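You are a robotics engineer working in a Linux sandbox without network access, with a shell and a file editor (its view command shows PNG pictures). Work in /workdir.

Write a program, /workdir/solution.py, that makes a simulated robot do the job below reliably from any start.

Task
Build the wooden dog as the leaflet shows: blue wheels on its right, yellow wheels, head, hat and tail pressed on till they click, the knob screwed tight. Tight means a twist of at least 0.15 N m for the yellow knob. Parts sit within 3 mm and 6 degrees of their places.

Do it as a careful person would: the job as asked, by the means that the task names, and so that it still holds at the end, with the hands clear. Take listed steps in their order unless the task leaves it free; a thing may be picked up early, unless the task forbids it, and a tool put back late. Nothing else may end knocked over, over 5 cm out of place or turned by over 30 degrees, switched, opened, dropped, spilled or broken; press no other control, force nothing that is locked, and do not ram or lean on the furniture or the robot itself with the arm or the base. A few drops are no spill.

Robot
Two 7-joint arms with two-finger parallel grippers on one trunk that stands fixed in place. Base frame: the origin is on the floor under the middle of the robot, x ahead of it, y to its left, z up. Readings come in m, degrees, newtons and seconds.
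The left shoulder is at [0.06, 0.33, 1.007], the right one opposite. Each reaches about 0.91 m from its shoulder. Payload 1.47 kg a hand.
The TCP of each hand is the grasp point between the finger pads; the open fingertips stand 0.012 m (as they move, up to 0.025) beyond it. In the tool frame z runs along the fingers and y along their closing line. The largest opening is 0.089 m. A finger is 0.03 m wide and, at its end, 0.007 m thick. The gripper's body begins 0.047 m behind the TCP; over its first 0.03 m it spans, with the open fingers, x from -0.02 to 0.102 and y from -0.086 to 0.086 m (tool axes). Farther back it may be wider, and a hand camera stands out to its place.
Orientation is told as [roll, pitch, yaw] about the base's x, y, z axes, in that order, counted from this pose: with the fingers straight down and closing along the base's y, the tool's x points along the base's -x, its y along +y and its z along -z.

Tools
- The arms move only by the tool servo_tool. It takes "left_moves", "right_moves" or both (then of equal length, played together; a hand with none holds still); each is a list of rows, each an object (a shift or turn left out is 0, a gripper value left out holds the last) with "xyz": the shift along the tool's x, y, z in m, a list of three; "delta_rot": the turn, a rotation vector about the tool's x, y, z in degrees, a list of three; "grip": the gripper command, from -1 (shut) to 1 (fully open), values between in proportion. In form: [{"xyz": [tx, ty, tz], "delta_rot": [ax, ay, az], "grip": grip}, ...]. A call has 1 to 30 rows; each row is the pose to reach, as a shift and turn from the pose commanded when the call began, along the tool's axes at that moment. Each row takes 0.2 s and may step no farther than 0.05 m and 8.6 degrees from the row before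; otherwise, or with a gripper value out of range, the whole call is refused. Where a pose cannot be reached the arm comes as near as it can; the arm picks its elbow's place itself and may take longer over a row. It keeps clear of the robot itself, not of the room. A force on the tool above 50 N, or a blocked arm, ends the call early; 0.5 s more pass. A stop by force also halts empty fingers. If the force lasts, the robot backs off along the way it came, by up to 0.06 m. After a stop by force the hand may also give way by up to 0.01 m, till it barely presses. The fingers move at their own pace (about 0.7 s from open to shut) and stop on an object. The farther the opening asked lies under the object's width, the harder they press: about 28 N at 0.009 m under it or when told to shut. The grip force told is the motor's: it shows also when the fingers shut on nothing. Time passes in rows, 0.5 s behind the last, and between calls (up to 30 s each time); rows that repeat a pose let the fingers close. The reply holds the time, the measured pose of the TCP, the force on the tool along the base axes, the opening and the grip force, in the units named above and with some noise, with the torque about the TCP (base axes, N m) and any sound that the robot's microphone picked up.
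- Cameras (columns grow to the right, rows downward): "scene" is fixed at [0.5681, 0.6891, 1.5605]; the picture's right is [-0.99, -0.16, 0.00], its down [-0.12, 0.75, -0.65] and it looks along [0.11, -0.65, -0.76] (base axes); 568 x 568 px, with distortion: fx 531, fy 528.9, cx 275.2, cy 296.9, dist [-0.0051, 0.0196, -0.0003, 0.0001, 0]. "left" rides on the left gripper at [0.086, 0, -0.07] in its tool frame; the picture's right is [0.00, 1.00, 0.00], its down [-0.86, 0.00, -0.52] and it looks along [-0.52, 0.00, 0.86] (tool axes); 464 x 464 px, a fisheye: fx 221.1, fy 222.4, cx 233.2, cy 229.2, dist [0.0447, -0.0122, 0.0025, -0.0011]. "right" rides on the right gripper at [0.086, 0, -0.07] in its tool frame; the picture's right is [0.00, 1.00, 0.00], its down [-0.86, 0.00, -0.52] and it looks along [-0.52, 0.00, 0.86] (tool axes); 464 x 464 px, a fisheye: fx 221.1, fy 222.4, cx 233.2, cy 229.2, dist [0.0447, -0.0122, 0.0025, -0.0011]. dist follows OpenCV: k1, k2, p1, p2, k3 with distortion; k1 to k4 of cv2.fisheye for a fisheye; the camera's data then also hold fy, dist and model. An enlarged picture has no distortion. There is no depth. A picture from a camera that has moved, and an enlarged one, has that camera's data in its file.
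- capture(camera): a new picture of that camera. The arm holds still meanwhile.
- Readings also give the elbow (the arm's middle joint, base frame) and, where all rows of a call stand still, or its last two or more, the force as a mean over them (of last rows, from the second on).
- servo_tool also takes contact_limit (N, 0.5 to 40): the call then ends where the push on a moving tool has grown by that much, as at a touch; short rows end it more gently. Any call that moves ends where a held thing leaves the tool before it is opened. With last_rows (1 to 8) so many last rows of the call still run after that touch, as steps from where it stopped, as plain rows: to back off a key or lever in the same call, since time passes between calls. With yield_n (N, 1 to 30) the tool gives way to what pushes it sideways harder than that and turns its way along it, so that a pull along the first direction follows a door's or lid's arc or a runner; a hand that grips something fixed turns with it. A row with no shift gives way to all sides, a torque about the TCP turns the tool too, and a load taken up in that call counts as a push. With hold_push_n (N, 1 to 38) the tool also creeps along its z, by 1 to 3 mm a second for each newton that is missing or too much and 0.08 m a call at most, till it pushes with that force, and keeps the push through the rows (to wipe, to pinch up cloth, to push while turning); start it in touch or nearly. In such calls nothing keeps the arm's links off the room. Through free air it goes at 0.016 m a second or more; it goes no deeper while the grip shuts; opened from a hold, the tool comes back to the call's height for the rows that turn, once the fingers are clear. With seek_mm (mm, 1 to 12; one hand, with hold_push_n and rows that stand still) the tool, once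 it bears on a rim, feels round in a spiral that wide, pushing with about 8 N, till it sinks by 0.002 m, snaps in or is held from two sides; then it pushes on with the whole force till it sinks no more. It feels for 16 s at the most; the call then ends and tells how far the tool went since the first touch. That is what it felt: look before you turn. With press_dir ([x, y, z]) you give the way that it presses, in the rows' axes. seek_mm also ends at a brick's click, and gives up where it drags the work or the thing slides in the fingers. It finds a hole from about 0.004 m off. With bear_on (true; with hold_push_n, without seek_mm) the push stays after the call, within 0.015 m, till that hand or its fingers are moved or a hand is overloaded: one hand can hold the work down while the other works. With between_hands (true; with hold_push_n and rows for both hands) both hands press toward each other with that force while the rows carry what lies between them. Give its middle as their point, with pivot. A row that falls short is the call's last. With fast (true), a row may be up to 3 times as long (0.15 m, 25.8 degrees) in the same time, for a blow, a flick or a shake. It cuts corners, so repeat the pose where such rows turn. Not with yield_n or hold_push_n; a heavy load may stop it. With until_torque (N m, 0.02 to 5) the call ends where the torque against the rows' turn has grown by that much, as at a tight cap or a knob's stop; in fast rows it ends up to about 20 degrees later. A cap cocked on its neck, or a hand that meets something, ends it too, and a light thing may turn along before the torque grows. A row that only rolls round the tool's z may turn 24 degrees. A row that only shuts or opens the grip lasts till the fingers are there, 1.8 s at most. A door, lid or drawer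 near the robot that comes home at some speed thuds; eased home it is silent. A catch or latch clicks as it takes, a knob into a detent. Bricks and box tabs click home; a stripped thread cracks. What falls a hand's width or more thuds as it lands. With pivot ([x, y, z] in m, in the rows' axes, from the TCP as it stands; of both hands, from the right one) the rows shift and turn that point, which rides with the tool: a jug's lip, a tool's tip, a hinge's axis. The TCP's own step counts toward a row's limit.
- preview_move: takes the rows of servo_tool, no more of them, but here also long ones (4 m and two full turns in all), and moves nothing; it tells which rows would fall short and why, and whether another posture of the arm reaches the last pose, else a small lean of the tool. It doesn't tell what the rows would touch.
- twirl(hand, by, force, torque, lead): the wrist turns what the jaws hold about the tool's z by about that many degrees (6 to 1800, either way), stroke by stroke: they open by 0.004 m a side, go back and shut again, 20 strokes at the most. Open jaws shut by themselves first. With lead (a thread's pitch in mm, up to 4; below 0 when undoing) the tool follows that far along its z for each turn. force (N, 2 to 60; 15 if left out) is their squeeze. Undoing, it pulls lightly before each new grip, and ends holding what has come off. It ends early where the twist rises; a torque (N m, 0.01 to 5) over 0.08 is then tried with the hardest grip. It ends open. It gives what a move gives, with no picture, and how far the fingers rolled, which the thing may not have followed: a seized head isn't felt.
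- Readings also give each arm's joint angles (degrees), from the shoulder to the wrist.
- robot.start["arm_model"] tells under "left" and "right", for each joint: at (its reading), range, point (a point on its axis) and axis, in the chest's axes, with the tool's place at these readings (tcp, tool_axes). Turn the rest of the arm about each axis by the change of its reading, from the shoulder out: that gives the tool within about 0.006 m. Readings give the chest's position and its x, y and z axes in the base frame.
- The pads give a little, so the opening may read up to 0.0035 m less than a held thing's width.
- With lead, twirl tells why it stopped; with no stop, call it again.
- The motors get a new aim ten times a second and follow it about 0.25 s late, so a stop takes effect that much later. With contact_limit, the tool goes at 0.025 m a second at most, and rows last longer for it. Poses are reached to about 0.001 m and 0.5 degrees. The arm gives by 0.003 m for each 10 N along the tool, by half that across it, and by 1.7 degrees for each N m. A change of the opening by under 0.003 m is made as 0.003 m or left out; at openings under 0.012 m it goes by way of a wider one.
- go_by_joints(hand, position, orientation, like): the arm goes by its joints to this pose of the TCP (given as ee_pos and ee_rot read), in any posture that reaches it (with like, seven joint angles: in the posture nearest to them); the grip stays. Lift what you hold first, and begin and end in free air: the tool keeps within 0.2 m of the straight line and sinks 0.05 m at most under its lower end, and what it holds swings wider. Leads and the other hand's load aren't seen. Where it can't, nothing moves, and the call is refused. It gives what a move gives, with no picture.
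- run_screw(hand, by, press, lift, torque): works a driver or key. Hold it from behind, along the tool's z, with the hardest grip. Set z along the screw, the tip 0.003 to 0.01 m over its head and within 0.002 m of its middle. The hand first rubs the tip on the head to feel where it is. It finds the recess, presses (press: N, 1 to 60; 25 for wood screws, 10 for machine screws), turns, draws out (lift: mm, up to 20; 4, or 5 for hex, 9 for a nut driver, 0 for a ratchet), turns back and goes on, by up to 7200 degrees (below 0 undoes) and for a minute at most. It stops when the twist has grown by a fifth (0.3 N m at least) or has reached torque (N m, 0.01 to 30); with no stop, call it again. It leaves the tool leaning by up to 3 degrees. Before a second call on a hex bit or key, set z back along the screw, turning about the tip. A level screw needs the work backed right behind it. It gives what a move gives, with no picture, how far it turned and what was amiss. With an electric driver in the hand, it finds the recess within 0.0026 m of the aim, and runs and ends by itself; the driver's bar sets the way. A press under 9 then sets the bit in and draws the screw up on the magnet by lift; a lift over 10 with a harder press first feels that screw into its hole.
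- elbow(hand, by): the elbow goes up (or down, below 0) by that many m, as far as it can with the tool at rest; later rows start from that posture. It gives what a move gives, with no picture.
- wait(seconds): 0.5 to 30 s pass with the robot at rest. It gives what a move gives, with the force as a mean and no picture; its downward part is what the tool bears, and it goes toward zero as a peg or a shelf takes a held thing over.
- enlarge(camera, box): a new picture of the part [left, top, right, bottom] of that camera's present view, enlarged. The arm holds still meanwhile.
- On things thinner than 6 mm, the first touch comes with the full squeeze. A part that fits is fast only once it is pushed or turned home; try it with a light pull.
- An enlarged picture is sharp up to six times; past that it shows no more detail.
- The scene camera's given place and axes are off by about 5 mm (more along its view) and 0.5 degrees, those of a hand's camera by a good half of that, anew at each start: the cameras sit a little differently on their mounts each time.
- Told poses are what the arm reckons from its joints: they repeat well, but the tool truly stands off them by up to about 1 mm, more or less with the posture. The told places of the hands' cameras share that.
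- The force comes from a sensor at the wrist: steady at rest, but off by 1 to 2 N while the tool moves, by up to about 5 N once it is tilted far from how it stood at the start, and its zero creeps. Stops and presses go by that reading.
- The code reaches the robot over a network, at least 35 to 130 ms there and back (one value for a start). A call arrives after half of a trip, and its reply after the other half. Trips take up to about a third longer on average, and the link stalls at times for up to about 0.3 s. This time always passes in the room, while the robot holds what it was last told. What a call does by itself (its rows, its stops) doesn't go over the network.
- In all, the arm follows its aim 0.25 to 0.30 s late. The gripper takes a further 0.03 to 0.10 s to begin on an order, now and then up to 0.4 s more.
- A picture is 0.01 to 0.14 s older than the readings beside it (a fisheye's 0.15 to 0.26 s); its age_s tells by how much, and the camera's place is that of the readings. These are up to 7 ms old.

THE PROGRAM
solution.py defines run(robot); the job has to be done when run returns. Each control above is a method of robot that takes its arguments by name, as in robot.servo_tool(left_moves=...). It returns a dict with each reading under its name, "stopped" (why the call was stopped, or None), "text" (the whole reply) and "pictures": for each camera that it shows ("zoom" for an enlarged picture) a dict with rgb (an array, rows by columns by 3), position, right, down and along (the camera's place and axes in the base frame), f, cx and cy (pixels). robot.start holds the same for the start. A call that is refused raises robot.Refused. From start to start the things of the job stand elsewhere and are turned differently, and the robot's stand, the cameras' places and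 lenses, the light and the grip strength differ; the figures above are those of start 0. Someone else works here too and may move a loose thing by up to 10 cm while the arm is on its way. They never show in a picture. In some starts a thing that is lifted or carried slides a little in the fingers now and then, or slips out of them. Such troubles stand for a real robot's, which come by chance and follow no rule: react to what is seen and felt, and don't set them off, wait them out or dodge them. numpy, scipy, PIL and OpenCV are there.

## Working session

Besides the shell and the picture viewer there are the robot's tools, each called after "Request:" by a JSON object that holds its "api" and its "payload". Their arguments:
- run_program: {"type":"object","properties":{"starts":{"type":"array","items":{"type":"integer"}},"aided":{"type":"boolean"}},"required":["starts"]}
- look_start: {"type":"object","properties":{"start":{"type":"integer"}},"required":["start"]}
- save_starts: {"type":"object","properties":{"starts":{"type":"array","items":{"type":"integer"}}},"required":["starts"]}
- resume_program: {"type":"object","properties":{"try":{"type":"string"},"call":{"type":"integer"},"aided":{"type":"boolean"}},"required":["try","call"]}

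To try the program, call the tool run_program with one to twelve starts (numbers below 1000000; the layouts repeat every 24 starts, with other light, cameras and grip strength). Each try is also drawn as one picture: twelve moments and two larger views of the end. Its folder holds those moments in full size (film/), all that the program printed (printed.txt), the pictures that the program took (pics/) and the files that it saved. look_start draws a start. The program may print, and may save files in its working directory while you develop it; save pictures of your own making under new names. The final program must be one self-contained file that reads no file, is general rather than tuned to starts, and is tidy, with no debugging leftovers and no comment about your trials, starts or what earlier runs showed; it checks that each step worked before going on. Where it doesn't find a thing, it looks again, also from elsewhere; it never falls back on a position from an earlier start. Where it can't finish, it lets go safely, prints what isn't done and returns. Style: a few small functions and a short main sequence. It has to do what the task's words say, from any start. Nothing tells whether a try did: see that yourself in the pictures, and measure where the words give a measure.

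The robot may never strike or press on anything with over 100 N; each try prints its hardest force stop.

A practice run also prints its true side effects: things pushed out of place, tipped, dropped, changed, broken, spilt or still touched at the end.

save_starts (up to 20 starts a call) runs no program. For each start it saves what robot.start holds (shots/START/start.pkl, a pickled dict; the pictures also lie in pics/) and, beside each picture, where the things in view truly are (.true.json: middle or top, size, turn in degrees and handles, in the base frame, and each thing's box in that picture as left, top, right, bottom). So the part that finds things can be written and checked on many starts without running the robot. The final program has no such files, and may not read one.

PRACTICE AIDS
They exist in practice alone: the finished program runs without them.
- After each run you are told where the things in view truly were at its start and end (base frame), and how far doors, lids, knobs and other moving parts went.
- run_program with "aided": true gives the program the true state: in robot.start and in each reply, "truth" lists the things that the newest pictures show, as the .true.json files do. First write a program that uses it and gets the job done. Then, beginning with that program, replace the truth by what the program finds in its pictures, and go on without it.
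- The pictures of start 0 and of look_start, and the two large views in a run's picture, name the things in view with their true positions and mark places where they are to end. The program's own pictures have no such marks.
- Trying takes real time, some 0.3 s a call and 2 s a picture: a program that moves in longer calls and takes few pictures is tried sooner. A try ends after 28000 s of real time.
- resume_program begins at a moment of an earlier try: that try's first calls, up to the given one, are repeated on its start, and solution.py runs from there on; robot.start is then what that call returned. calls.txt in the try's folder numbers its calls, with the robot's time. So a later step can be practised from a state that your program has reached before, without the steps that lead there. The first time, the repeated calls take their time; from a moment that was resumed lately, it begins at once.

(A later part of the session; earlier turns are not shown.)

```bash
cd /workdir; cat src/g_shop*
```

```text
# ---------------------------------------------------------------- handling things

MARGINS, FOUND = (1, 3, 6, 11), 0.35
TAPS = [carry(turn(Z, yaw), radius * X)[:2] for radius, step in ((0, 360), (1.8, 60), (0, 360), (3.4, 40)) for yaw in range(0, 360, step)]


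class Workshop:
    """The arms, what they know of the bench, and the handling of one thing at a time."""

    def __init__(self, robot):
        self.arms, self.bench, self.dog, self.surveys = [Arm(robot, "left"), Arm(robot, "right")], None, Thing("body"), 0
        self.loose = [Thing(kind) for kind in ("head", "saddle", "blue wheel", "blue wheel", "yellow wheel", "yellow wheel",
                                               "drum", "ears", "collar", "knob", "hat", "tail")]

    def prepare(self):
        """Calibrates the hands' cameras and takes a first look."""
        for arm in self.arms:
            for x, y, lean in ((660, 300, 45), (640, 480, 45), (600, 220, 35)):
                arm.jump(shift(x, y * arm.sign, 900) @ turn(Z, 180) @ turn(Y, lean) @ DOWN)
                if arm.calibrate():
                    break
            arm.jump(self.outlook(arm))
        self.survey()

    def outlook(self, arm, y=430, x=530):
        return shift(x, y * arm.sign, 1000) @ turn(Z, 180) @ turn(Y, 14) @ DOWN

    def park(self, arm):
        if arm.miss(self.outlook(arm)) > 15:
            self.fly(arm, self.outlook(arm))

    def survey(self):
        """Finds the trays and all things from four outlooks, which change from one survey to the next."""
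        x, y = ((530, 0), (490, 50), (570, -40))[self.surveys % 3]
        self.surveys, pictures = self.surveys + 1, []
        for arm in self.arms:
            self.park(arm)
        for arm in self.arms:
            for outlook in (self.outlook(arm, 140 + y, x), self.outlook(arm, 430 + y, x)):
                arm.go(outlook, within=5)
                pictures.append(arm.picture([100, 24, 366, 290]))
        self.bench = Bench(find_trays(pictures))
        for beyond, enough in ((10, FOUND), (190, FOUND + 0.25)):
            for thing in [thing for thing in [self.dog] + self.loose if thing not in self.bench.things]:
                pose, score = search(pictures, self.bench, thing, partial(self.bench.among_parts, beyond=beyond))
                if score > enough:
                    thing.pose = pose
                    self.bench.things.append(thing)
                    for picture in pictures:
                        picture.erase(thing)

    def parts(self, kind):
        parts = [thing for thing in self.loose if thing.kind == kind]
        for thing in [self.dog] + parts:
            if thing not in self.bench.things:
                raise Failed(f"the {thing.kind} is not to be seen")
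        return parts

    def route(self, arm, pose):
        """The way up, over everything, and to the pose or above it. What the hand holds is carried low."""
        points, way, heights = hand_points(arm.opening, arm.opening), arm.way(pose), self.bench.widened([16], [arm.held])
        if arm.held:
            own = arm.held.points(HERE)
            points = np.r_[points, carry(inv(arm.hold), box_points(own.min(0), own.max(0)))]
        else:
            heights = np.maximum(heights, max([TRAY_RIM] + [thing.points()[:, 2].max() for thing in self.loose]))
        levels = maximum_filter1d(way[:, 2, 3] + lifts(np.maximum(heights, TRAY_RIM), way, points)[:, 0] + 12, 3)
        arch = np.minimum(np.maximum.accumulate(levels), np.maximum.accumulate(levels[::-1])[::-1])
        way[:, 2, 3] = np.maximum(way[:, 2, 3], arch)
        return way

    def fly(self, arm, pose, again=True):
        """Takes the hand along the route. An arm that gets stuck or wound up starts again from an easy posture at its outlook."""
        way = self.route(arm, pose)
        if arm.follow(way) or (arm.miss(way[-1]) > 3 and arm.follow(way[-1:])):
            raise Failed(f"the {arm.side} arm was stopped: {arm.reading['stopped']}")
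        if again and (arm.miss(way[-1]) > 12 or (arm.wound_up() and not arm.held)):
            arm.rise(960)
            arm.jump(self.outlook(arm))
            self.fly(arm, pose, again=False)
        elif arm.miss(way[-1]) > 12:
            raise Failed(f"the {arm.side} arm fell short")

    def reach(self, arm, pose, alone=True):
        """Brings the tool to a pose from above, feeling its way down. The other arm keeps out of the way, unless it has work there."""
        if alone:
            self.park(self.arms[arm is self.arms[0]])
        self.fly(arm, pose)
        arm.go(shift(z=arm.pose[2, 3] - pose[2, 3]) @ pose, within=1.5)
        if arm.pose[2, 3] > pose[2, 3] + 1 and arm.follow([pose], 5, contact_limit=6):
            raise Failed(f"the {arm.side} hand met something on its way down")

    def others(self, thing):
        """The hands and the things near a thing, which may hide it."""
        near = [other for other in self.arms + self.bench.things if other is not thing and norm(other.pose[:3, 3] - thing.middle()) < 280]
        return [placed for other in near for placed in other.placed()]

    def easiest(self, poses, costs=0):
        """The arm that takes one of the poses most easily, and that pose's index."""
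        costs = costs + np.array([arm.strain(poses) + [0.002 * arm.miss(pose) for pose in poses] for arm in self.arms])
        for a, i in zip(*np.unravel_index(np.argsort(costs, axis=None), costs.shape)):
            if np.isfinite(costs[a, i]) and self.arms[a].posture(poses[i]) is not None:
                return self.arms[a], i
        raise Failed("the place is out of reach")

    def views(self, thing):
        """Brings a hand's camera over a thing, and then over it from another side. Yields the arm each time."""
        above = shift(*thing.middle()[:2], max(thing.points()[:, 2].max(), 755) + 55)
        views = np.array([above @ turn(Z, yaw) @ turn(Y, lean) @ DOWN @ shift(-25) for yaw in range(0, 360, 30) for lean in (0, 25, 45)])
        for _ in range(2):
            arm, i = self.easiest(views)
            self.reach(arm, views[i])
            yield arm
            views = views[views[:, :3, 0] @ views[i, :3, 0] < 0.3]

    def inspect(self, thing):
        """Finds a thing anew from close by."""
        def likely(place):
            return norm(place - thing.middle()) < (140 if thing is self.dog else 55)

        for arm in self.views(thing):
            picture = arm.look(np.concatenate([thing.points() + (x, y, 0) for x in (-15, 15) for y in (-15, 15)]))
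            pose, score = search([picture], self.bench, thing, likely, self.others(thing))
            if score > FOUND + 0.1:
                thing.pose = pose
                return
        raise Failed(f"the {thing.kind} is not where it was")

    def shows(self, arm, thing, *spreads, axes=HERE):
        """Fits a thing to a new picture, with ever wider spreads till it fits well. Tells whether it did."""
        picture, best = arm.look(thing.points()), (0, None)
        for spread in spreads:
            pose, share = picture.fit(thing.solids, thing.pose, spread, self.others(thing), axes)
            best = (share, pose) if share > best[0] + 0.12 else best
            if best[0] > 0.65:
                break
        if best[0] > 0.42:
            thing.pose = best[1]
        return best[0] > 0.42

    def rests(self, arm, thing):
        self.bench.level(thing)
        return self.shows(arm, thing, RESTING)

    def locate(self, arm, thing):
        if not self.rests(arm, thing):
            raise Failed(f"the {thing.kind} is not where it should be")

    def measure_hold(self, arm):
        """Sees how the held thing sits in the fingers; if it has slid, then most likely downwards."""
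        closing, axes = arm.pose[:3, 1], np.eye(4)
        level = np.cross(closing, Z) / norm(np.cross(closing, Z))
        axes[:3, :3] = np.c_[level, closing, np.cross(level, closing)]
        if not self.shows(arm, arm.held, HELD, np.multiply(HELD, (4, 1, 4.5, 2, 8, 2)), axes=axes):
            raise Failed(f"the {arm.held.kind} has shifted in the fingers")
        arm.hold = inv(arm.held.pose) @ arm.pose

    def plan(self, thing, stages, costs=0, pinch=None):
        """The best arm, grip, width and course for taking a thing through the stages, or None."""
        grips, widths, total = transfers(self.arms, self.bench.widened(MARGINS, [thing]), pinch or thing.pinch(), stages)
        total = total + np.reshape(costs, (-1, 1))
        for i in np.argsort(total, axis=None)[:150]:
            a, k, g = np.unravel_index(i, total.shape)
            course = [stage if stage.ndim == 2 else stage[k] for stage in stages]
            if np.isfinite(total[a, k, g]) and all(self.arms[a].posture(shift(z=z) @ pose @ grips[g]) is not None
                                                   for pose in course for z in (0, 50)):
                return self.arms[a], grips[g], widths[g], course

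    def pick(self, thing, arm, grip, width, course):
        arm.grip(width + SLACK)
        self.reach(arm, course[0] @ grip)
        arm.grip(0)
        if not -4.5 < arm.opening - width < 3:
            raise Failed(f"the grip on the {thing.kind} missed")
        arm.held, arm.hold = thing, inv(thing.pose) @ course[0] @ grip
        return arm, course[-1]

    def fetch(self, thing, goals):
        """Picks a thing up so that it can go to one of the goals, moving it first if it lies awkwardly. Gives the arm and that goal."""
        for moves in range(6):
            self.inspect(thing)
            plan = goals[0][2, :3] @ thing.pose[2, :3] > 0.9 and self.plan(thing, [thing.pose, goals])
            if plan and (moves or (plan[3][-1] @ plan[1])[2, 2] < -0.65):
                return self.pick(thing, *plan)
            if plan := self.halfway(thing, goals[0]):
                self.set_down(*self.pick(thing, *plan))
            else:
                self.make_room(thing)
        raise Failed(f"the {thing.kind} cannot be brought to its place")

    def make_room(self, thing):
        """Moves the nearest part away from a thing that the fingers cannot get at; by a tray's rim, the thing itself."""
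        gaps = {other: norm(other.middle() - thing.middle()) for other in self.loose if other is not thing and other in self.bench.things}
        if self.bench.room(self.bench.things)[cells(thing.points())].min() > 14:
            for other in sorted((other for other in gaps if gaps[other] < 130), key=gaps.get):
                self.inspect(other)
                if plan := self.halfway(other, other.pose):
                    return self.set_down(*self.pick(other, *plan))
        self.drag(thing)

    def drag(self, thing):
        """Slides a thing towards the open with the shut fingertips on its top."""
        room, points = np.sqrt(self.bench.room([thing])), thing.points()
        way = max((turn(Z, yaw) for yaw in range(0, 360, 15)), key=lambda way: room[cells(points + 15 * way[:3, 0])].sum())
        top = shift(*thing.middle()[:2], thing.solids[0].points.dot(thing.pose[2, :3]).max() + thing.pose[2, 3]) @ way @ shift(-8)
        arm = self.touch([top @ turn(Y, lean) @ turn(Z, yaw) for lean in (0, 25, -25) for yaw in (0, 180)], thing)
        arm.push(4, 14, 3 * way[:3, 0])
        thing.pose = shift(*25 * way[:3, 0]) @ thing.pose
        arm.rise(arm.pose[2, 3] + 30)

    def touch(self, tops, thing):
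        """Sets the shut fingertips down on a thing, at one of these frames. Gives the arm."""
        poses = shift(z=16) @ np.array(tops) @ DOWN @ shift(z=-finger_reach(0))
        clear = lifts(self.bench.widened([3], [thing]), shift(z=-16) @ poses, hand_points(0, 0))[:, 0] < 0
        arm, i = self.easiest(poses, np.where(clear, 0, np.inf))
        arm.grip(0)
        self.reach(arm, poses[i])
        if not arm.descend(30):
            raise Failed(f"the {arm.side} hand found nothing to press on")
        return arm

    def ease(self, thing, pinch, stages, arms=None):
        """For each course through the stages, the least cost of taking a thing along it."""
        return transfers(arms or self.arms, self.bench.widened(MARGINS, [thing]), pinch, stages)[2].min((0, 2), initial=12)

    def halfway(self, thing, goal):
        """A plan to set a thing down in the open, as near the right way up as may be, where it is easier to take on; or None.

        Where it is turned over on the way, a finger's corner may come down first."""
        half = (100, 55) if thing is self.dog else (np.ptp(thing.points(HERE), axis=0).max() / 2 + 12,) * 2
        frames, costs = self.bench.sites(half, (self.bench.middle[0] - 70, (goal[1, 3] + thing.pose[1, 3]) / 2), [thing])
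        centre, raised = shift(*-thing.solids[0].points.mean(0)), shift(z=7)
        for rest in sorted(sum(RESTS[thing.kind], []), key=lambda rest: -rest[2, :3] @ goal[2, :3]):
            gain = (rest - thing.pose)[2, :3] @ goal[2, :3]
            if gain < -0.05:
                break
            poses, righted = (np.array([self.bench.settle(thing, frame @ way @ centre) for frame in frames]) for way in (rest, HERE))
            onward = goal if rest[2, :3] @ goal[2, :3] > 0.9 else raised @ righted
            total = costs + self.ease(thing, thing.pinch(rest), [poses, onward])
            if gain > 0.5:
                poses, total = np.r_[poses, raised @ poses], np.r_[total, total + 0.5]
            if plan := self.plan(thing, [thing.pose, poses], total):
                return plan

    def set_down(self, arm, goal):
        self.reach(arm, shift(z=25) @ goal @ arm.hold)
        self.measure_hold(arm)
        arm.go(shift(z=22) @ goal @ arm.hold, within=1)
        if not arm.descend(17, 4, 4):
            arm.go(shift(z=5) @ goal @ arm.hold)
            arm.descend(13, 1)
        if arm.held.pose[2, 3] > goal[2, 3] + 3:
            self.measure_hold(arm)
        if arm.held.pose[2, 3] > goal[2, 3] + 3:
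            raise Failed(f"the {arm.held.kind} met something on its way down")
        arm.held.pose = self.bench.settle(arm.held, arm.held.pose)
        self.release(arm, arm.held)

    def release(self, arm, thing):
        """Opens the fingers and takes them straight up till they are clear of the thing."""
        arm.held = None
        arm.grip(arm.opening + SLACK)
        arm.go(shift(z=max(thing.points()[:, 2].max() + 40 - arm.pose[2, 3], 30)) @ arm.pose, pace=15, within=8)

    def sink(self, arm, goal, entry, short):
        """Lowers the held thing's hole over its peg. Tells whether it came within short of the goal.

        It taps on the peg's flat top till the hole's rim catches, as sliding there would cock it in the fingers."""
        def height():
            return arm.held.pose[2, 3] - goal[2, 3]

        arm.go(shift(z=height()) @ goal @ arm.hold, within=1)
        arm.descend(height() - entry - 3, 3)
        top = entry - 1.5
        for tap in TAPS:
            level = max(top + 3, entry + 2, height())
            arm.go(shift(z=level - height()) @ arm.pose, shift(*tap, level) @ goal @ arm.hold, within=0.35)
            arm.descend(height() + 1.5, newtons=5)
            top = max(top, height())
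            if height() < top - 0.7:
                break
        for newtons in (10, 12, 14):
            if short < height() < top - 0.7:
                arm.push(newtons, 3, seek_mm=3)
                arm.descend(height() + 1.5)
        return height() < short

    def tidy_up(self):
        """After a mishap: sets down what a hand still holds, and frees both hands."""
        for arm in self.arms:
            arm.shunned.append(arm.pose)
            if arm.held and arm.opening > 3:
                arm.rise(arm.pose[2, 3] + 70)
                try:
                    self.set_down(arm, self.resting_place(arm))
                except Failed:
                    arm.descend(arm.held.points()[:, 2].min() - TABLE, 3)
            arm.held = None
            arm.grip(min(arm.opening + SLACK, OPEN))
            arm.rise(900)

    def resting_place(self, arm):
        """A free place, near by, for the held thing as it hangs in the hand."""
        thing = arm.held
        frames, _ = self.bench.sites((np.ptp(thing.points(HERE), axis=0).max() / 2 + 10,) * 2, thing.middle()[:2], [thing])
        poses = np.array([self.bench.settle(thing, shift(*frame[:3, 3] - thing.middle()) @ thing.pose) for frame in frames] + [thing.pose])
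        clear = lifts(self.bench.widened([4], [thing]), poses @ arm.hold, hand_points(arm.opening, arm.opening + SLACK))[:, 0] < 0
        for pose in poses[:-1][(clear & np.isfinite(arm.strain(poses @ arm.hold)))[:-1]]:
            return pose
        raise Failed(f"there is no room for the {thing.kind}")
```

```bash
cd /workdir; cat src/h_build*
```

```text
# ---------------------------------------------------------------- building the dog

def rolling(dog, pose, start, end):
    """The body's poses as it rolls over a long bottom edge from one lean to another, each with the pose for the grip.

    The hand follows the first 55 degrees from upright; over the rest the post turns between the pads."""
    own, post, side, way = dog.points(HERE), shift(-8, 0, 79), np.sign(start + end), []
    edge = shift(0, side * (own[:, 1].min() + 2), own[:, 2].min() + 2)
    for share in np.linspace(0, 1, 19):
        lean = start + share * (end - start)
        now = pose @ edge @ turn(X, -start) @ shift(y=0 if end else -40 * side * share) @ turn(X, lean) @ inv(edge)
        now = shift(z=dog.points(pose)[:, 2].min() - dog.points(now)[:, 2].min()) @ now
        way.append((now, now @ post @ turn(X, np.clip(lean, -55, 55) - lean) @ inv(post)))
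    return np.array(way)


def rolling_plan(shop, dog, poses, start, end, costs=0):
    """A plan to roll the body over from one of these poses, or None."""
    way = rolling(dog, turn(X, start), start, end)[[0, 7, 11, 18], 1]
    return shop.plan(dog, [poses @ turn(X, -start) @ pose for pose in way], costs, "post")


def roll(shop, start, end):
    """Rolls the body over on the bench by its post, in short stages, giving way where it presses."""
    dog = shop.dog
    shop.inspect(dog)
    plan, way, lift = rolling_plan(shop, dog, dog.pose[None], start, end), rolling(dog, dog.pose, start, end), 0.5
    if not plan:
        raise Failed("there is no room to roll the body over")
    arm, _ = shop.pick(dog, *plan)
    arm.held = None
    for stage in np.split(way[1:, 1], 6):
        if arm.follow(shift(z=lift) @ stage @ plan[1], 10, contact_limit=15):
            lift += 1.5
        log("      joints", arm["joint angles"], apart(shift(z=lift) @ stage[-1] @ plan[1], arm.pose))
    dog.pose = way[-1, 0]
    shop.release(arm, dog)
    shop.inspect(dog)
    if dog.pose[2, :3] @ turn(X, end)[2, :3] < 0.95:
        raise Failed("the body did not roll over")


def rolling_site(shop, dog, poses, start, end, costs):
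    plan = rolling_plan(shop, dog, poses, start, end, costs)
    if not plan:
        raise Failed("there is no room to roll the body over")
    return plan[3][0] @ inv(rolling(dog, turn(X, start), start, end)[0, 1]) @ turn(X, start)


def upright_strain(arm, frames, tops):
    """For each frame, the strain of reaching straight down onto the hardest of some points in it."""
    tools = np.array([[shift(*top) @ turn(Z, yaw) @ DOWN @ shift(z=-25) for yaw in (0, 90, 180, 270)] for top in tops])
    return arm.strain(frames[:, None, None] @ tools).min(2).max(1)


def stand_up(shop):
    dog, lean = shop.dog, 90 * np.sign(shop.dog.pose[2, 1])
    if dog.pose[2, 2] > 0.7:
        return
    if not rolling_plan(shop, dog, dog.pose[None], lean, 0):
        frames, costs = shop.bench.sites((92, 48), dog.middle()[:2], [dog])
        poses = np.array([shop.bench.settle(dog, frame @ turn(X, lean) @ shift(z=-19)) for frame in frames])
        shop.set_down(*shop.fetch(dog, rolling_site(shop, dog, poses, lean, 0, costs)[None]))
    roll(shop, lean, 0)


def lay_down(shop):
    """Lays the body on its right side."""
    dog, (standing, lying) = shop.dog, rolling(shop.dog, shift(y=24), 0, 90)[[0, -1], 0]
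    stand_up(shop)
    frames, costs = shop.bench.sites((91, 50), shop.bench.middle + (-60, 150), [dog])
    costs += shop.ease(dog, "lying body", [frames @ lying], shop.arms[:1])
    costs += shop.ease(dog, "body", [dog.pose, frames @ standing]).clip(0, 4) / 2
    shop.set_down(*shop.fetch(dog, rolling_site(shop, dog, frames @ standing, 0, 90, costs)[None]))
    roll(shop, 0, 90)


def wheel_site(shop, wheels):
    """A pose for the body to lie in on its blue wheels, with room to press on the yellow ones and to stand it up afterwards."""
    dog, wheeled, lying = shop.dog, Thing("body"), LYING @ shift(0, 38, -19)
    for kind, seats in WHEEL_SEATS.items():
        for seat in seats:
            wheeled.add(kind, seat)
    frames, costs = shop.bench.sites((92, 48), shop.bench.middle + (-60, 500), wheels)
    costs += shop.ease(dog, "lying body", [frames @ lying], shop.arms[:1])
    costs += 2 * upright_strain(shop.arms[0], frames, [(-60, 7, 100), (60, 7, 100)]).clip(0, 5)
    return rolling_site(shop, wheeled, frames @ lying, 90, 0, costs)


def stand_wheels(shop, wheels, site):
    """Stands the blue wheels up in their places for that site, the freer place first. Gives the front and the rear one."""
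    def gaps(seat):
        return [norm((wheel.pose - site @ seat)[:2, 3]) for wheel in wheels]

    seats = WHEEL_SEATS["blue wheel"]
    first = np.argmax([min(gaps(seat)) for seat in seats])
    wheels = wheels if np.argmax(gaps(seats[1 - first])) == first else wheels[::-1]
    for i in (first, 1 - first):
        shop.set_down(*shop.fetch(wheels[i], wheels[i].alike(site @ seats[i])))
    return wheels


def over_axles(wheels):
    """The pose of the body that lies on two standing blue wheels."""
    front, rear = (wheel.pose[:3, 3] for wheel in wheels)
    if abs(norm(front - rear) - 120) > 2.5:
        raise Failed("the blue wheels have shifted")
    return shift(*(front + rear) / 2) @ turn(Z, np.degrees(np.arctan2(*(front - rear)[1::-1]))) @ LYING @ shift(0, 38, -12)


def join(shop, part, seat):
    shop.dog.add(part.kind, seat)
    shop.loose.remove(part)
    shop.bench.things.remove(part)


def mount_blue_wheels(shop):
    """Stands the blue wheels up as far apart as the body's holes, and lowers the body onto their axles, right side down."""
    dog, wheels = shop.dog, shop.parts("blue wheel")
    wheels = stand_wheels(shop, wheels, wheel_site(shop, wheels))
    if dog.pose[2, 1] < 0.7:
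        lay_down(shop)
    arm, goal = shop.fetch(dog, over_axles(wheels)[None])
    for _ in range(2):
        asides = np.array([shift(z=70) @ goal @ shift(z=z) @ arm.hold for z in (95, -110)])
        shop.reach(arm, asides[arm.strain(asides).argmin()])
        for wheel in wheels:
            shop.locate(arm, wheel)
        shop.reach(arm, shift(z=70) @ over_axles(wheels) @ arm.hold)
        shop.measure_hold(arm)
        if shop.sink(arm, over_axles(wheels), 60, 3):
            dog.pose = over_axles(wheels)
            shop.release(arm, dog)
            for wheel, seat in zip(wheels, WHEEL_SEATS["blue wheel"]):
                join(shop, wheel, seat)
            return
    raise Failed("the body does not go onto the axles")


def lower_onto_peg(shop, arm, seat, entry, short):
    for _ in range(3):
        shop.reach(arm, shift(z=entry + 12) @ shop.dog.pose @ seat @ arm.hold)
        shop.locate(arm, shop.dog)
        shop.measure_hold(arm)
        if shop.sink(arm, shop.dog.pose @ seat, entry, short):
            return
    raise Failed(f"the {arm.held.kind} does not go on")


def sits_on_peg(shop, arm, part, seat, short):
    """Looks whether the part has stayed on its peg."""
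    if not shop.rests(arm, shop.dog):
        return False
    part.pose = shop.dog.pose @ seat @ shift(z=max(short - 3.5, 0))
    seen = shop.shows(arm, part, (0.7, 0.7, 2, 1, 1, 3))
    off = apart(shop.dog.pose @ seat, part.pose)
    log("    SEATED", part.kind, seen, off)
    return seen and norm(off[:2]) < 2.5 and off[2] < short + 1 and norm(off[3:]) < 6


def press_home(shop, part):
    """Presses on a part's top with the shut fingertips, ever harder, till it clicks."""
    top = shift(*carry(part.pose, part.points(HERE)[:, 2].max() * Z))
    arm = shop.touch([top @ turn(Z, yaw) for yaw in range(0, 360, 15)], part)
    for newtons in range(8, PRESSES[part.kind] + 1, 4):
        if not arm.clicked:
            arm.push(newtons, 4)
    arm.rise(arm.pose[2, 3] + 30)
    shop.rests(arm, shop.dog)
    if not arm.clicked:
        raise Failed(f"the {part.kind} has not clicked")


def make_sure(shop, arm, part, seat, short):
    """Sees that a part has stayed on its peg, and presses it home if it has yet to click. Failing that, takes hold of it again."""
    try:
        if not any(sits_on_peg(shop, arm, part, seat, short) for arm in chain([arm], shop.views(part))):
            raise Failed(f"the {part.kind} does not sit right")
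        if part.kind in PRESSES and not arm.clicked:
            press_home(shop, part)
    except Failed:
        part.pose = shop.dog.pose @ seat @ shift(z=short - 1)
        if not any(arm.clicked for arm in shop.arms):
            if plan := shop.plan(part, [part.pose]):
                shop.pick(part, *plan)
            raise


def put_on(shop, kind, seat, entry):
    """Sets a part on its peg, and presses it home where it takes that."""
    dog, part = shop.dog, min(shop.parts(kind), key=lambda part: shop.ease(part, part.pinch(), [part.pose])[0])
    arm, goal = shop.fetch(part, part.alike(dog.pose @ seat))
    seat, short = inv(dog.pose) @ goal, SHORT.get(kind, 3.5)
    for each in shop.arms:
        each.clicked = False
    lower_onto_peg(shop, arm, seat, entry, short)
    shop.release(arm, part)
    make_sure(shop, arm, part, seat, short)
    join(shop, part, seat)


def bracings(shop, poses):
    """The tool's poses that hold the dog at each pose by an end, leaning away from the other arm, and their costs for each arm."""
    leans, rolls, extras = np.array([(68, 0, 0), (60, 0, 1), (45, 180, 0.5), (38, 180, 1.5)] * 2).T
    tools = poses[:, None] @ np.array([turn(Z, end) @ shift(80, 0, 42) @ turn(Y, lean) @ turn(Z, roll) @ DOWN @ shift(z=4.5 - finger_reach(48))
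                                       for end, lean, roll in zip(np.repeat((0, 180), 4), leans, rolls)])
    clear = lifts(shop.bench.widened([8], [shop.dog]), tools.reshape(-1, 4, 4), hand_points(48, 48 + SLACK)).reshape(-1, 8) < -4
    leftward = -tools[..., 1, 2] / norm(tools[..., :2, 2], axis=-1)
    return tools, np.array([np.where(clear & (arm.sign * leftward > 0.45), arm.strain(tools) + extras + 1 - arm.sign * leftward, np.inf)
                            for arm in shop.arms])


def bracing_plan(shop):
    """The arm that holds the dog and its pose, and the arm that turns the knob; or None."""
    tools, costs = bracings(shop, shop.dog.pose[None])
    costs = costs[:, 0] + [upright_strain(arm, shop.dog.pose[None], [(-8, 0, 90)]) for arm in shop.arms[::-1]]
    for a, i in zip(*np.unravel_index(np.argsort(costs, axis=None), costs.shape)):
        if np.isfinite(costs[a, i]) and shop.arms[a].posture(tools[0, i]) is not None:
            return shop.arms[a], tools[0, i], shop.arms[1 - a]


def over_knob(arm, knob):
    """The tool's pose for the start of a stroke, such that the camera swings round on the arm's own side."""
    bearing = np.degrees(np.arctan2(*(knob[:3, 3] - arm.shoulder)[1::-1])) + STROKE / 2 + 78 * arm.sign
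    return shift(*knob[:3, 3]) @ turn(Z, bearing + 180) @ DOWN @ shift(z=-finger_reach(27.5) - 8)


def twirl_tight(arm, start):
    """Turns the knob stroke by stroke. Tells whether the twist has reached TIGHT."""
    for _ in range(3200 // STROKE):
        arm.go(start, within=1)
        stop = arm.note(arm.robot.twirl(hand=arm.side, by=STROKE, lead=1.25, torque=TIGHT))
        if stop:
            return "rose to the torque" in stop
    return False


def screw_tight(shop):
    """One hand holds the dog by an end while the other screws the knob down."""
    dog, seat = shop.dog, SEATS["knob"][0]
    shop.inspect(dog)
    if not bracing_plan(shop):
        move_to_middle(shop)
        raise Failed("there was no room to hold the dog")
    holder, pose, turner = bracing_plan(shop)
    holder.grip(48 + SLACK)
    shop.reach(holder, pose)
    holder.grip(0)
    if abs(holder.opening - 47) > 3:
        raise Failed("the grip on the body missed")
    turner.grip(27.5 + SLACK)
    shop.reach(turner, shift(z=35) @ over_knob(turner, dog.pose @ seat), alone=False)
    shop.locate(turner, dog)
    shop.reach(turner, over_knob(turner, dog.pose @ seat), alone=False)
    tight = twirl_tight(turner, over_knob(turner, dog.pose @ seat))
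    for arm in (turner, holder):
        shop.release(arm, dog)
    if not (tight and sits_on_peg(shop, turner, Thing("knob"), seat, 3.5)):
        raise Failed("the knob is not tight")


def move_to_middle(shop):
    """Stands the dog on its wheels where both arms can work on it."""
    dog, standing = shop.dog, shift(z=12)
    stand_up(shop)
    frames, costs = shop.bench.sites((100, 48), shop.bench.middle + (-90, 0), [dog])
    strains = np.array([upright_strain(arm, frames, [(-74, 0, 125), (66, 0, 160)]) for arm in shop.arms])
    costs += 2 * strains.min(0).clip(0, 5) + strains[0].clip(0, 1.5) + 2 * strains[1].clip(0, 1.5)
    turning = [upright_strain(arm, frames, [(-8, 0, 100)]) for arm in shop.arms[::-1]]
    costs += (bracings(shop, frames @ standing)[1].min(2) + turning).min(0).clip(0, 12)
    for part in shop.loose:
        offsets = np.abs(np.array([carry(inv(frame), part.middle())[:2] for frame in frames])) - (80, 0)
        costs = costs + np.clip(130 - norm(offsets.clip(0), axis=1), 0, None) / 50
    shop.set_down(*shop.fetch(dog, (frames[costs.argmin()] @ standing)[None]))


def putting_on(kind, seat, entry):
    return f"putting the {kind} on", partial(put_on, kind=kind, seat=seat, entry=entry)


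STROKE, TIGHT = 135, 0.25
PRESSES, SHORT = {"yellow wheel": 36, "head": 32, "hat": 24, "tail": 24}, {"yellow wheel": 6, "head": 5.5, "hat": 5.5, "tail": 5.5, "knob": 9.2}
STEPS = [("finding the parts", Workshop.prepare), ("mounting the blue wheels", mount_blue_wheels),
         *(putting_on("yellow wheel", seat, 10) for seat in WHEEL_SEATS["yellow wheel"]),
         ("standing the dog up", move_to_middle), *(putting_on(kind, *SEATS[kind]) for kind in ("saddle", "drum", "knob")),
         ("screwing the knob tight", screw_tight), *(putting_on(kind, *SEATS[kind]) for kind in ("collar", "head", "ears", "hat", "tail"))]


def attempt(shop, step):
    """Does a step; after a mishap it tidies up, looks at everything anew and tries again."""
    for arm in shop.arms:
        arm.shunned.clear()
    for tries in range(10):
        try:
            if tries and shop.bench:
                shop.survey()
            step(shop)
            return True
        except Failed as failure:
            print("Mishap:", failure)
            shop.tidy_up()
    return False


def run(robot):
    shop = Workshop(robot)
    for done, (_, step) in enumerate(STEPS):
        if not attempt(shop, step):
            print("Not done:", ", ".join(name for name, _ in STEPS[done:]))
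            break
    for arm in shop.arms:
        with suppress(Failed):
            shop.park(arm)
```

```bash
cd /workdir; cp -r src src_027; cat dev/dry.py; echo ------; cat dev/dry2.py; echo -----; cat dev/mk.py; echo -----; cat dev/ed.py; echo ----; cat dev/trace.py; echo ---; cat dev/x23.py; cat dev/st.sh
```

```text
"""dry run of the planning on true layouts"""
exec(open('/workdir/dev/d14.py').read().rsplit("if __name__",1)[0])
LINE=[]
def log(*a): pass
_plan=Workshop.plan; _tr=transfers
def transfers(*a,**k):
    global LAST
    LAST=_tr(*a,**k); return LAST
def plan(self,thing,stages,costs=0,pinch=None):
    p=_plan(self,thing,stages,costs,pinch)
    if p and not (pinch and np.ndim(costs)):
        g=[i for i in range(len(LAST[0])) if (LAST[0][i]==p[1]).all()][0]; k=0 if stages[-1].ndim==2 else [i for i in range(len(stages[-1])) if (stages[-1][i]==p[3][-1]).all()][0]
        tl=[round(np.degrees(np.arccos(min(1,-(c@p[1])[2,2])))) for c in (p[3][0],p[3][-1])]
        LINE.append(f"{(pinch or thing.pinch()).replace("lying ","_")[:4]}:{p[0].side[0].upper()}{LAST[2][self.arms.index(p[0]),k,g]:.1f}"+(f"/{tl[0]},{tl[1]}" if max(tl)>16 else '')+(f"@{p[3][-1][0,3]:.0f},{p[3][-1][1,3]:.0f}" if thing is self.dog and not pinch else ''))
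    return p
def pick(self,thing,arm,grip,width,course): arm.held,arm.hold=thing,grip; return arm,course[-1]
def set_down(self,arm,goal): arm.held.pose=self.bench.settle(arm.held,goal); arm.held=None
def sink(self,arm,goal,*a): arm.held.pose=goal; return True
def release(self,arm,t): arm.held=None
nop=lambda *a,**k:None
for k,v in dict(plan=plan,pick=pick,set_down=set_down,sink=sink,release=release,inspect=nop,reach=nop,locate=nop,measure_hold=nop,shows=lambda *a,**k:True).items(): setattr(Workshop,k,v)
Arm.follow=nop; Arm.push=lambda s,*a:setattr(s,"clicked",True); Arm.go=nop; Arm.grip=nop
def brace(shop):
    p=bracing_plan(shop)
    if not p: raise Failed('no brace')
    LINE.append('brace:%s/%.0f,%s,b%.0f,nose%.0f'%(p[0].side[0].upper(),np.degrees(np.arccos(-p[1][2,2])),'up' if p[1][2,0]>0 else 'dn',np.degrees(np.arctan2(-p[1][1,2],-p[1][0,2])),np.degrees(np.arctan2(shop.dog.pose[1,0],shop.dog.pose[0,0]))))
del STEPS[0]
STEPS[7]=('brace',brace)
Arm.descend=lambda *a,**k:True; Arm.rise=nop
_dr=Workshop.drag
def drag(s,t): LINE.append('DRAG'); _dr(s,t)
Workshop.drag=drag
class R:
    def twirl(self,**k): return self.start
for s in map(int,sys.argv[1:]):
    r=R(); r.start=pickle.load(open(f'/workdir/shots/{s}/start.pkl','rb')); shop=Workshop(r); t=time.time(); LINE.clear()
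    T,L=pickle.load(open(f'/workdir/dev/lay{s}.pkl','rb')); shop.bench=Bench(T); shop.bench.things=[Thing(*a) for a in L]
    shop.dog=[t for t in shop.bench.things if t.kind=='body'][0]; shop.loose=[t for t in shop.bench.things if t.kind!='body']
    for name,step in STEPS:
        try: step(shop)
        except Failed as e: LINE.append(f'!!!{name}: {e}'); break
    print(s,' '.join(LINE[-int(__import__('os').environ.get('N',99)):]),'%.0fs'%(time.time()-t),flush=True)
------
"""dry2.py LAYOUT : every kind x rest, fallen at random places: how fetch goes"""
src=open('/workdir/dev/dry.py').read().split("del STEPS[0]")[0]
exec(src)
Arm.descend=nop; Arm.rise=nop
def touch(self,tops): LINE.append('DRAG'); return self.arms[0]
Workshop.touch=touch
class R: pass
import os
s=int(sys.argv[1]); rng=np.random.default_rng(s); kinds=[k.replace('_',' ') for k in sys.argv[2:]] or [k for k in RESTS if k!='body']
for kind in kinds:
  for ri,rest in enumerate(sum(RESTS[kind],[])):
    for wall in (0,1):
        if ri==0 and not wall: continue
        r=R(); r.start=pickle.load(open(f'/workdir/shots/{s}/start.pkl','rb')); shop=Workshop(r); t=time.time(); LINE.clear()
        T,L=pickle.load(open(f'/workdir/dev/lay{s}.pkl','rb')); shop.bench=B=Bench(T); B.things=[Thing(*a) for a in L]
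        shop.dog=[t for t in B.things if t.kind=='body'][0]
        order=['blue wheel','yellow wheel',*SEATS]
        B.things=[t for t in B.things if t.kind=='body' or order.index(t.kind)>=order.index(kind)]; shop.loose=[t for t in B.things if t.kind!='body']
        th=[t for t in shop.loose if t.kind==kind][0]; room=B.room([th]); walls=B.room(B.things); c=shift(*-th.solids[0].points.mean(0))
        for _ in range(20000):
            p=B.settle(th,shift(*th.middle()[:2]+rng.normal(0,50,2))@turn(Z,rng.uniform(0,360))@rest@c); P=th.points(p); m=covered(P) if room[cells(P)].min()>0.5 else None
            if m is not None and room[m].min()>0.5 and B.ground[m].min()==TRAY_FLOOR and (walls[m].min()<2.5 if wall else room[m].min()>10): break
        th.pose=p
        if kind in SEATS: goal=shop.dog.pose@shift(z=12)@SEATS[kind][0]
        else: goal=shift(600,450,780 if kind=='yellow wheel' else 790)
        try: shop.fetch(th,th.alike(goal))
        except Failed as e: LINE.append(f'!!! {e}')
        print(kind,ri,'wall' if wall else 'open',p[:2,3].round(),' '.join(l.split(':')[-1] for l in LINE),'%.0fs'%(time.time()-t),flush=True)
-----
"""mk.py extra files... : builds solution.py from src + extras (+ tracing)"""
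import sys,glob,json
args=sys.argv[1:]
s=''.join(open(f).read() for f in sorted(glob.glob('/workdir/src/[a-z]_*.py')))
for a in args:
    if a.startswith('truth='):
        n=a[6:]; seen={}
        for c in ('scene','left','right'):
            for t in json.load(open(f'/workdir/shots/{n}/pics/000_{c}.true.json'))['things']: seen[t['name'],tuple(t.get('centre',[]))]=t
        s+='\nTRUTH='+repr([{k:t[k] for k in ('name','centre','yaw','tilt')} for t in seen.values() if 'tilt' in t])+'\n'
    elif a.startswith('start='):
        import pickle,numpy as np
        st=pickle.load(open(f'/workdir/shots/{a[6:]}/start.pkl','rb'))
        plain=lambda v:{k:plain(x) for k,x in v.items() if k not in('rgb','text')} if isinstance(v,dict) else np.asarray(v).tolist()
        s+='\nSTART='+repr(plain(st))+'\n'
    elif a.startswith('resume='):
        import pickle
        run,step,*end=a[7:].split(':'); st=pickle.load(open(f'/workdir/runs/{run}/s{int(step):02d}.pkl','rb')); print('call',st['n'],st['name'])
        if end: st['end']=int(end[0])
        s+='\nRESUME='+repr(st)+'\n'; args.append('start='+str(int(run.split('start')[1].split('_')[0])))
    else: s+=open(f'/workdir/dev/{a}.py').read()
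open('/workdir/solution.py','w').write(s)
-----
def sub(f,a,b,n=1):
    f=f if '/' in f else [g for g in __import__('glob').glob('/workdir/src/*.py') if g.split('/')[-1][0]==f][0]
    s=open(f).read(); assert a in s,(f,a); open(f,'w').write(s.replace(a,b) if n==0 else s.replace(a,b,n))
def between(f,a,b,new):
    f=f if '/' in f else [g for g in __import__('glob').glob('/workdir/src/*.py') if g.split('/')[-1][0]==f][0]
    s=open(f).read(); i=s.index(a); j=s.index(b,i+1) if b else len(s); open(f,'w').write(s[:i]+new+s[j:])
----


# ---- dev tracing
import pickle, time, traceback, re, base64
LOG = open('log.txt', 'w'); VIEWS = []
np.set_printoptions(precision=2, suppress=True, linewidth=200)
def log(*a): print(*a, file=LOG, flush=True)
class Traced:
    def __init__(self, robot): self.r, self.start, self.Refused, self.n, self.truth = robot, robot.start, robot.Refused, 0, {}
    def __getattr__(self, name):
        def call(**k):
            try: out = getattr(self.r, name)(**k)
            except self.Refused as e:
                log('      REFUSED', name, e); raise
            self.n += 1
            if 'truth' in out: self.truth = out['truth']
            side = k.get('hand') or ('left' if 'left_moves' in k else 'right' if 'right_moves' in k else None)
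            odd = [l for l in out['text'].split('\n') if not l.startswith(('clock', 'left_', 'right_', 'chest', 'left joints', 'right joints'))]
            opts = {a: b for a, b in k.items() if a not in ('left_moves', 'right_moves', 'hand', 'position', 'orientation', 'like', 'press_dir')}
            if side and (opts or odd or out['stopped'] or VERBOSE):
                log('     #%d t%.0f' % (self.n, out['clock']), name[:5], side[0], opts or '', 1000 * np.array(out[side + '_ee_pos']), 'F', out[side + '_wrist_force'], 'T', out[side + '_wrist_torque'],
                    'w%.1f g%.0f' % (1000 * out[side + '_opening'], out[side + '_grasp_force']), re.sub(r'; the commanded.*|stopped in row | \(.*? hand\)','',(out['stopped'] or '').replace('the force on the tool changed by as much as was asked','TOUCH'))[:120], ' | '.join(l for l in odd if not l.startswith('stopped'))[:300])
            return out
        return call
VERBOSE = False
_init, _fit = Picture.__init__, Picture.fit
def init(self, data, pose):
    _init(self, data, pose); self.view = dict(data={k: data[k] for k in ('rgb', 'f', 'cx', 'cy')}, pose=pose, fits=[]); self.id = len(VIEWS); VIEWS.append(self.id); self.save()
def save(self): pickle.dump(self.view, open('v%03d.pkl' % self.id, 'wb'))
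def fit(self, solids, pose, spread, others=(), axes=HERE, **k):
    out = _fit(self, solids, pose, spread, others, axes, **k)
    pack = lambda S: [(s.paint, s.points.astype(np.float32), p) for s, p in S]
    if len(self.view['fits']) < 12:
        self.view['fits'].append(dict(solids=pack([(s, HERE) for s in solids]), start=pose, spread=spread, others=pack(others), axes=axes, pose=out[0], share=out[1])); self.save()
    if not QUIET: log('    v%d fit' % self.id, solids[0].paint, len(solids), 'share %.2f' % out[1], 'at', out[0][:3, 3], 'moved', np.r_[axes[:3, :3].T @ (out[0][:3, 3] - pose[:3, 3]), axes[:3, :3].T @ pose[:3, :3] @ apart(pose, out[0])[3:]])
    return out
Picture.__init__, Picture.fit, Picture.save = init, fit, save
QUIET, JOINED, _search, _join, _attempt, _print, RESUME = False, [], search, join, attempt, print, None
def search(pictures, bench, thing, *a):
    global QUIET
    QUIET = True; pose, score = _search(pictures, bench, thing, *a); QUIET = False
    log('    v%d search' % pictures[0].id, thing.kind, '%.2f' % score, pose[:3, 3], 'up', pose[2, :3]); return pose, score
def join(shop, part, seat): JOINED.append((part.kind, seat)); _join(shop, part, seat)
def attempt(shop, step):
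    i = [s for _, s in STEPS].index(step); robot = shop.arms[0].robot
    log('STEP', i, STEPS[i][0], 'call', robot.n)
    if shop.bench:
        plain = lambda t: (t.kind, t.pose.tolist(), t in shop.bench.things)
        pickle.dump(dict(name=STEPS[i][0], step=i, n=robot.n, trays=np.array(shop.bench.trays).tolist(), dog=plain(shop.dog), joined=[(k, s.tolist()) for k, s in JOINED], loose=[plain(t) for t in shop.loose],
            mounts=[a.mount.tolist() for a in shop.arms], surveys=shop.surveys), open('s%02d.pkl' % i, 'wb'))
    def logged(shop):
        try: step(shop)
        except Failed as f: log('MISHAP', f); raise
    return _attempt(shop, logged)
def restore(robot):
    now, robot.start, robot.n = robot.start, START, RESUME['n']; shop = Workshop(robot)
    for arm, m in zip(shop.arms, RESUME['mounts']): arm.reading, arm.mount = now, np.array(m)
    shop.bench, shop.surveys = Bench([np.array(t) for t in RESUME['trays']]), RESUME['surveys']
    shop.dog = Thing('body', np.array(RESUME['dog'][1])); shop.loose = [Thing(k, np.array(p)) for k, p, _ in RESUME['loose']]
    for k, s in RESUME['joined']: shop.dog.add(k, np.array(s)); JOINED.append((k, np.array(s)))
    shop.bench.things = [shop.dog] + [t for t, l in zip(shop.loose, RESUME['loose']) if l[2]]
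    return shop
def resumed(shop):
    for name, step in STEPS[RESUME['step']:RESUME.get('end')]:
        if not attempt(shop, step): break
_fly, _plan, _drag = Workshop.fly, Workshop.plan, Workshop.drag
def fly(self, arm, pose, again=True):
    if not again: log('    UNWOUND', arm.side)
    _fly(self, arm, pose, again)
    if abs(arm['joint angles'][4]) > 100: log('    joints', arm.side, arm['joint angles'])
def drag(self, thing): log('    DRAG', thing.kind); _drag(self, thing)
_pick = Workshop.pick
def pick(self, thing, arm, grip, width, course):
    log('    PICK', thing.kind, arm.side, 'lean %.0f -> %.0f' % tuple(np.degrees(np.arccos(min(1, -(c @ grip)[2, 2]))) for c in (course[0], course[-1])), 'w%.0f' % width, 'tcp', grip[:3, 3], 'to', course[-1][:3, 3], course[-1][2, :3]); return _pick(self, thing, arm, grip, width, course)
Workshop.fly, Workshop.drag, Workshop.pick = fly, drag, pick
_run = run
def run(robot):
    try: resumed(restore(Traced(robot))) if RESUME else _run(Traced(robot))
    except Exception: log(traceback.format_exc()); print(traceback.format_exc()[-600:])
---

# ---- fault injection
ODDS = dict(offset=0.5, drag=0.12, takeoff=0.1, slip=0.15)
RNG, DONE = None, set()
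_sink, _fetch, _sits, _fly2, _run0 = Workshop.sink, Workshop.fetch, sits_on_peg, Workshop.fly, _run
def once(what, key):
    if (what, key) in DONE: return False
    DONE.add((what, key)); hit = RNG.random() < ODDS[what]
    if hit: log('INJECT', what, key)
    return hit
def sink(self, arm, goal, entry, short):
    if once('offset', (arm.held.kind, id(arm.held) % 997)): goal = shift(*carry(turn(Z, RNG.uniform(0, 360)), X * (1.2 if arm.held is self.dog else 2.3))) @ goal
    return _sink(self, arm, goal, entry, short)
def fetch(self, thing, goals):
    if thing is not self.dog and once('drag', thing.kind):
        self.inspect(thing); before = thing.pose; self.drag(thing); guess = thing.pose; self.inspect(thing); log('DRAGGED', thing.kind, thing.pose[:3, 3] - before[:3, 3], 'meant', guess[:3, 3] - before[:3, 3], 'up', before[2, :3], thing.pose[2, :3])
    out = _fetch(self, thing, goals)
    if thing is self.dog and once('slip', (len(thing.solids), round(thing.pose[2, 2]))):
        arm, goal = out; arm.follow(self.route(arm, shift(z=25) @ goal @ arm.hold)[:RNG.integers(1, 5)]); log('SLIP at', thing.pose[:3, 3]); arm.held = None; arm.grip(arm.opening + 8); raise Failed('made to slip')
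    return out
def sits_on_peg(shop, arm, part, seat, short):
    if part in shop.loose and not any(a.clicked for a in shop.arms) and once('takeoff', part.kind): raise Failed('made to doubt')
    return _sits(shop, arm, part, seat, short)
Workshop.sink, Workshop.fetch = sink, fetch
def _run(robot):
    global RNG
    RNG = np.random.default_rng(int(abs(robot.start['left_ee_pos'][0]) * 1e5 + abs(robot.start['right_ee_pos'][1]) * 1e4)); _run0(robot)
#!/bin/bash
# st.sh RUN STEP : the log of one step, shortened
awk -v s=$2 '/^STEP/{f=($2==s)} f' /workdir/runs/$1/log.txt | sed -E "s/servo //; s/'contact_limit'/cl/; s/'hold_push_n'/hp/; s/it sank and bears again, or is held from two sides/SANK/; s/the (left|right) tool went since the first touch//; s/ T \[[^]]*\]//; s/^ +/ /" | cut -c1-${3:-170}
```

```bash
cd /workdir; for r in runs/02[1-7]_*; do echo "$r $(grep -c Mishap $r/printed.txt) $(grep 'Not done' $r/printed.txt | cut -c1-70)"; done; cat /tmp/r0 /tmp/r1
```

```text
runs/021_start24 6 Not done: putting the saddle on, putting the drum on, putting the knob
runs/021_start25 1 
runs/021_start27 1 
runs/021_start39 1 
runs/021_start40 2 
runs/021_start41 6 Not done: putting the tail on, pressing the tail home
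runs/021_start42 0 
runs/021_start43 5 Not done: putting the tail on, pressing the tail home
runs/021_start44 1 
runs/021_start45 0 
runs/021_start46 4 Not done: pressing the hat home, putting the tail on, pressing the tai
runs/021_start47 5 Not done: putting the tail on, pressing the tail home
runs/023_start39 0 
runs/023_start40 0 
runs/023_start47 0 
runs/024_start39 0 
runs/024_start40 0 
runs/025_start0 0 
runs/025_start1 0 
runs/025_start13 0 
runs/025_start17 0 
runs/025_start2 0 
runs/025_start3 0 
runs/025_start4 0 
runs/025_start5 0 
runs/025_start6 0 
runs/025_start7 0 
runs/025_start8 0 
runs/025_start9 0 
runs/026_start10 2 
runs/026_start6 1 
runs/027_start48 5 Not done: mounting the blue wheels, putting the yellow wheel on, putti
runs/027_start49 6 Not done: putting the head on, putting the ears on, putting the hat on
runs/027_start50 5 
runs/027_start51 10 Not done: putting the hat on, putting the tail on
runs/027_start52 8 Not done: putting the hat on, putting the tail on
runs/027_start53 5 Not done: mounting the blue wheels, putting the yellow wheel on, putti
runs/027_start54 4 
runs/027_start55 6 Not done: putting the head on, putting the ears on, putting the hat on
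runs/027_start56 3 
runs/027_start57 11 Not done: putting the hat on, putting the tail on
runs/027_start58 7 
runs/027_start59 4 
021_start24 58 saddle CHANGED 0.68 [597.9  -99.9  705.14] [ 0. -0.  1.] -> 0.75 d0.83 [597. -98. 733.] [-0.18 -0.11 -0.98]
021_start27 42 body CHANGED 0.37 [595.63 462.84 717.48] [-0.  0.  1.] -> 0.35 d0.11 [591. 463. 717.] [-0.03  0.02  1.  ]
021_start41 63 head CHANGED 0.81 [ 575.39 -194.22  733.15] [ 0. -1. -0.] -> 0.86 d0.79 [ 534. -188.  733.] [ 0. -1.  0.]
021_start41 101 tail         0.30 [ 762.11 -668.15  716.87] [-0.99 -0.   -0.1 ] -> 0.30 d-0.07 [ 762. -668.  717.] [-0.99  0.   -0.1 ]
021_start41 106 tail         0.29 [ 761.52 -669.63  716.78] [-0.99  0.   -0.1 ] -> 0.29 d-0.02 [ 762. -670.  717.] [-0.99  0.   -0.1 ]
021_start41 107 tail         0.31 [ 761.34 -666.71  716.93] [-0.99  0.   -0.1 ] -> 0.31 d-0.03 [ 761. -667.  717.] [-0.99  0.   -0.1 ]
021_start41 112 tail         0.30 [ 760.17 -668.58  716.81] [-0.99  0.   -0.1 ] -> 0.30 d0.11 [ 760. -669.  717.] [-0.99  0.   -0.1 ]
021_start41 113 tail         0.30 [ 762.17 -666.3   716.92] [-0.99 -0.   -0.1 ] -> 0.30 d-0.01 [ 762. -666.  717.] [-0.99  0.   -0.1 ]
```

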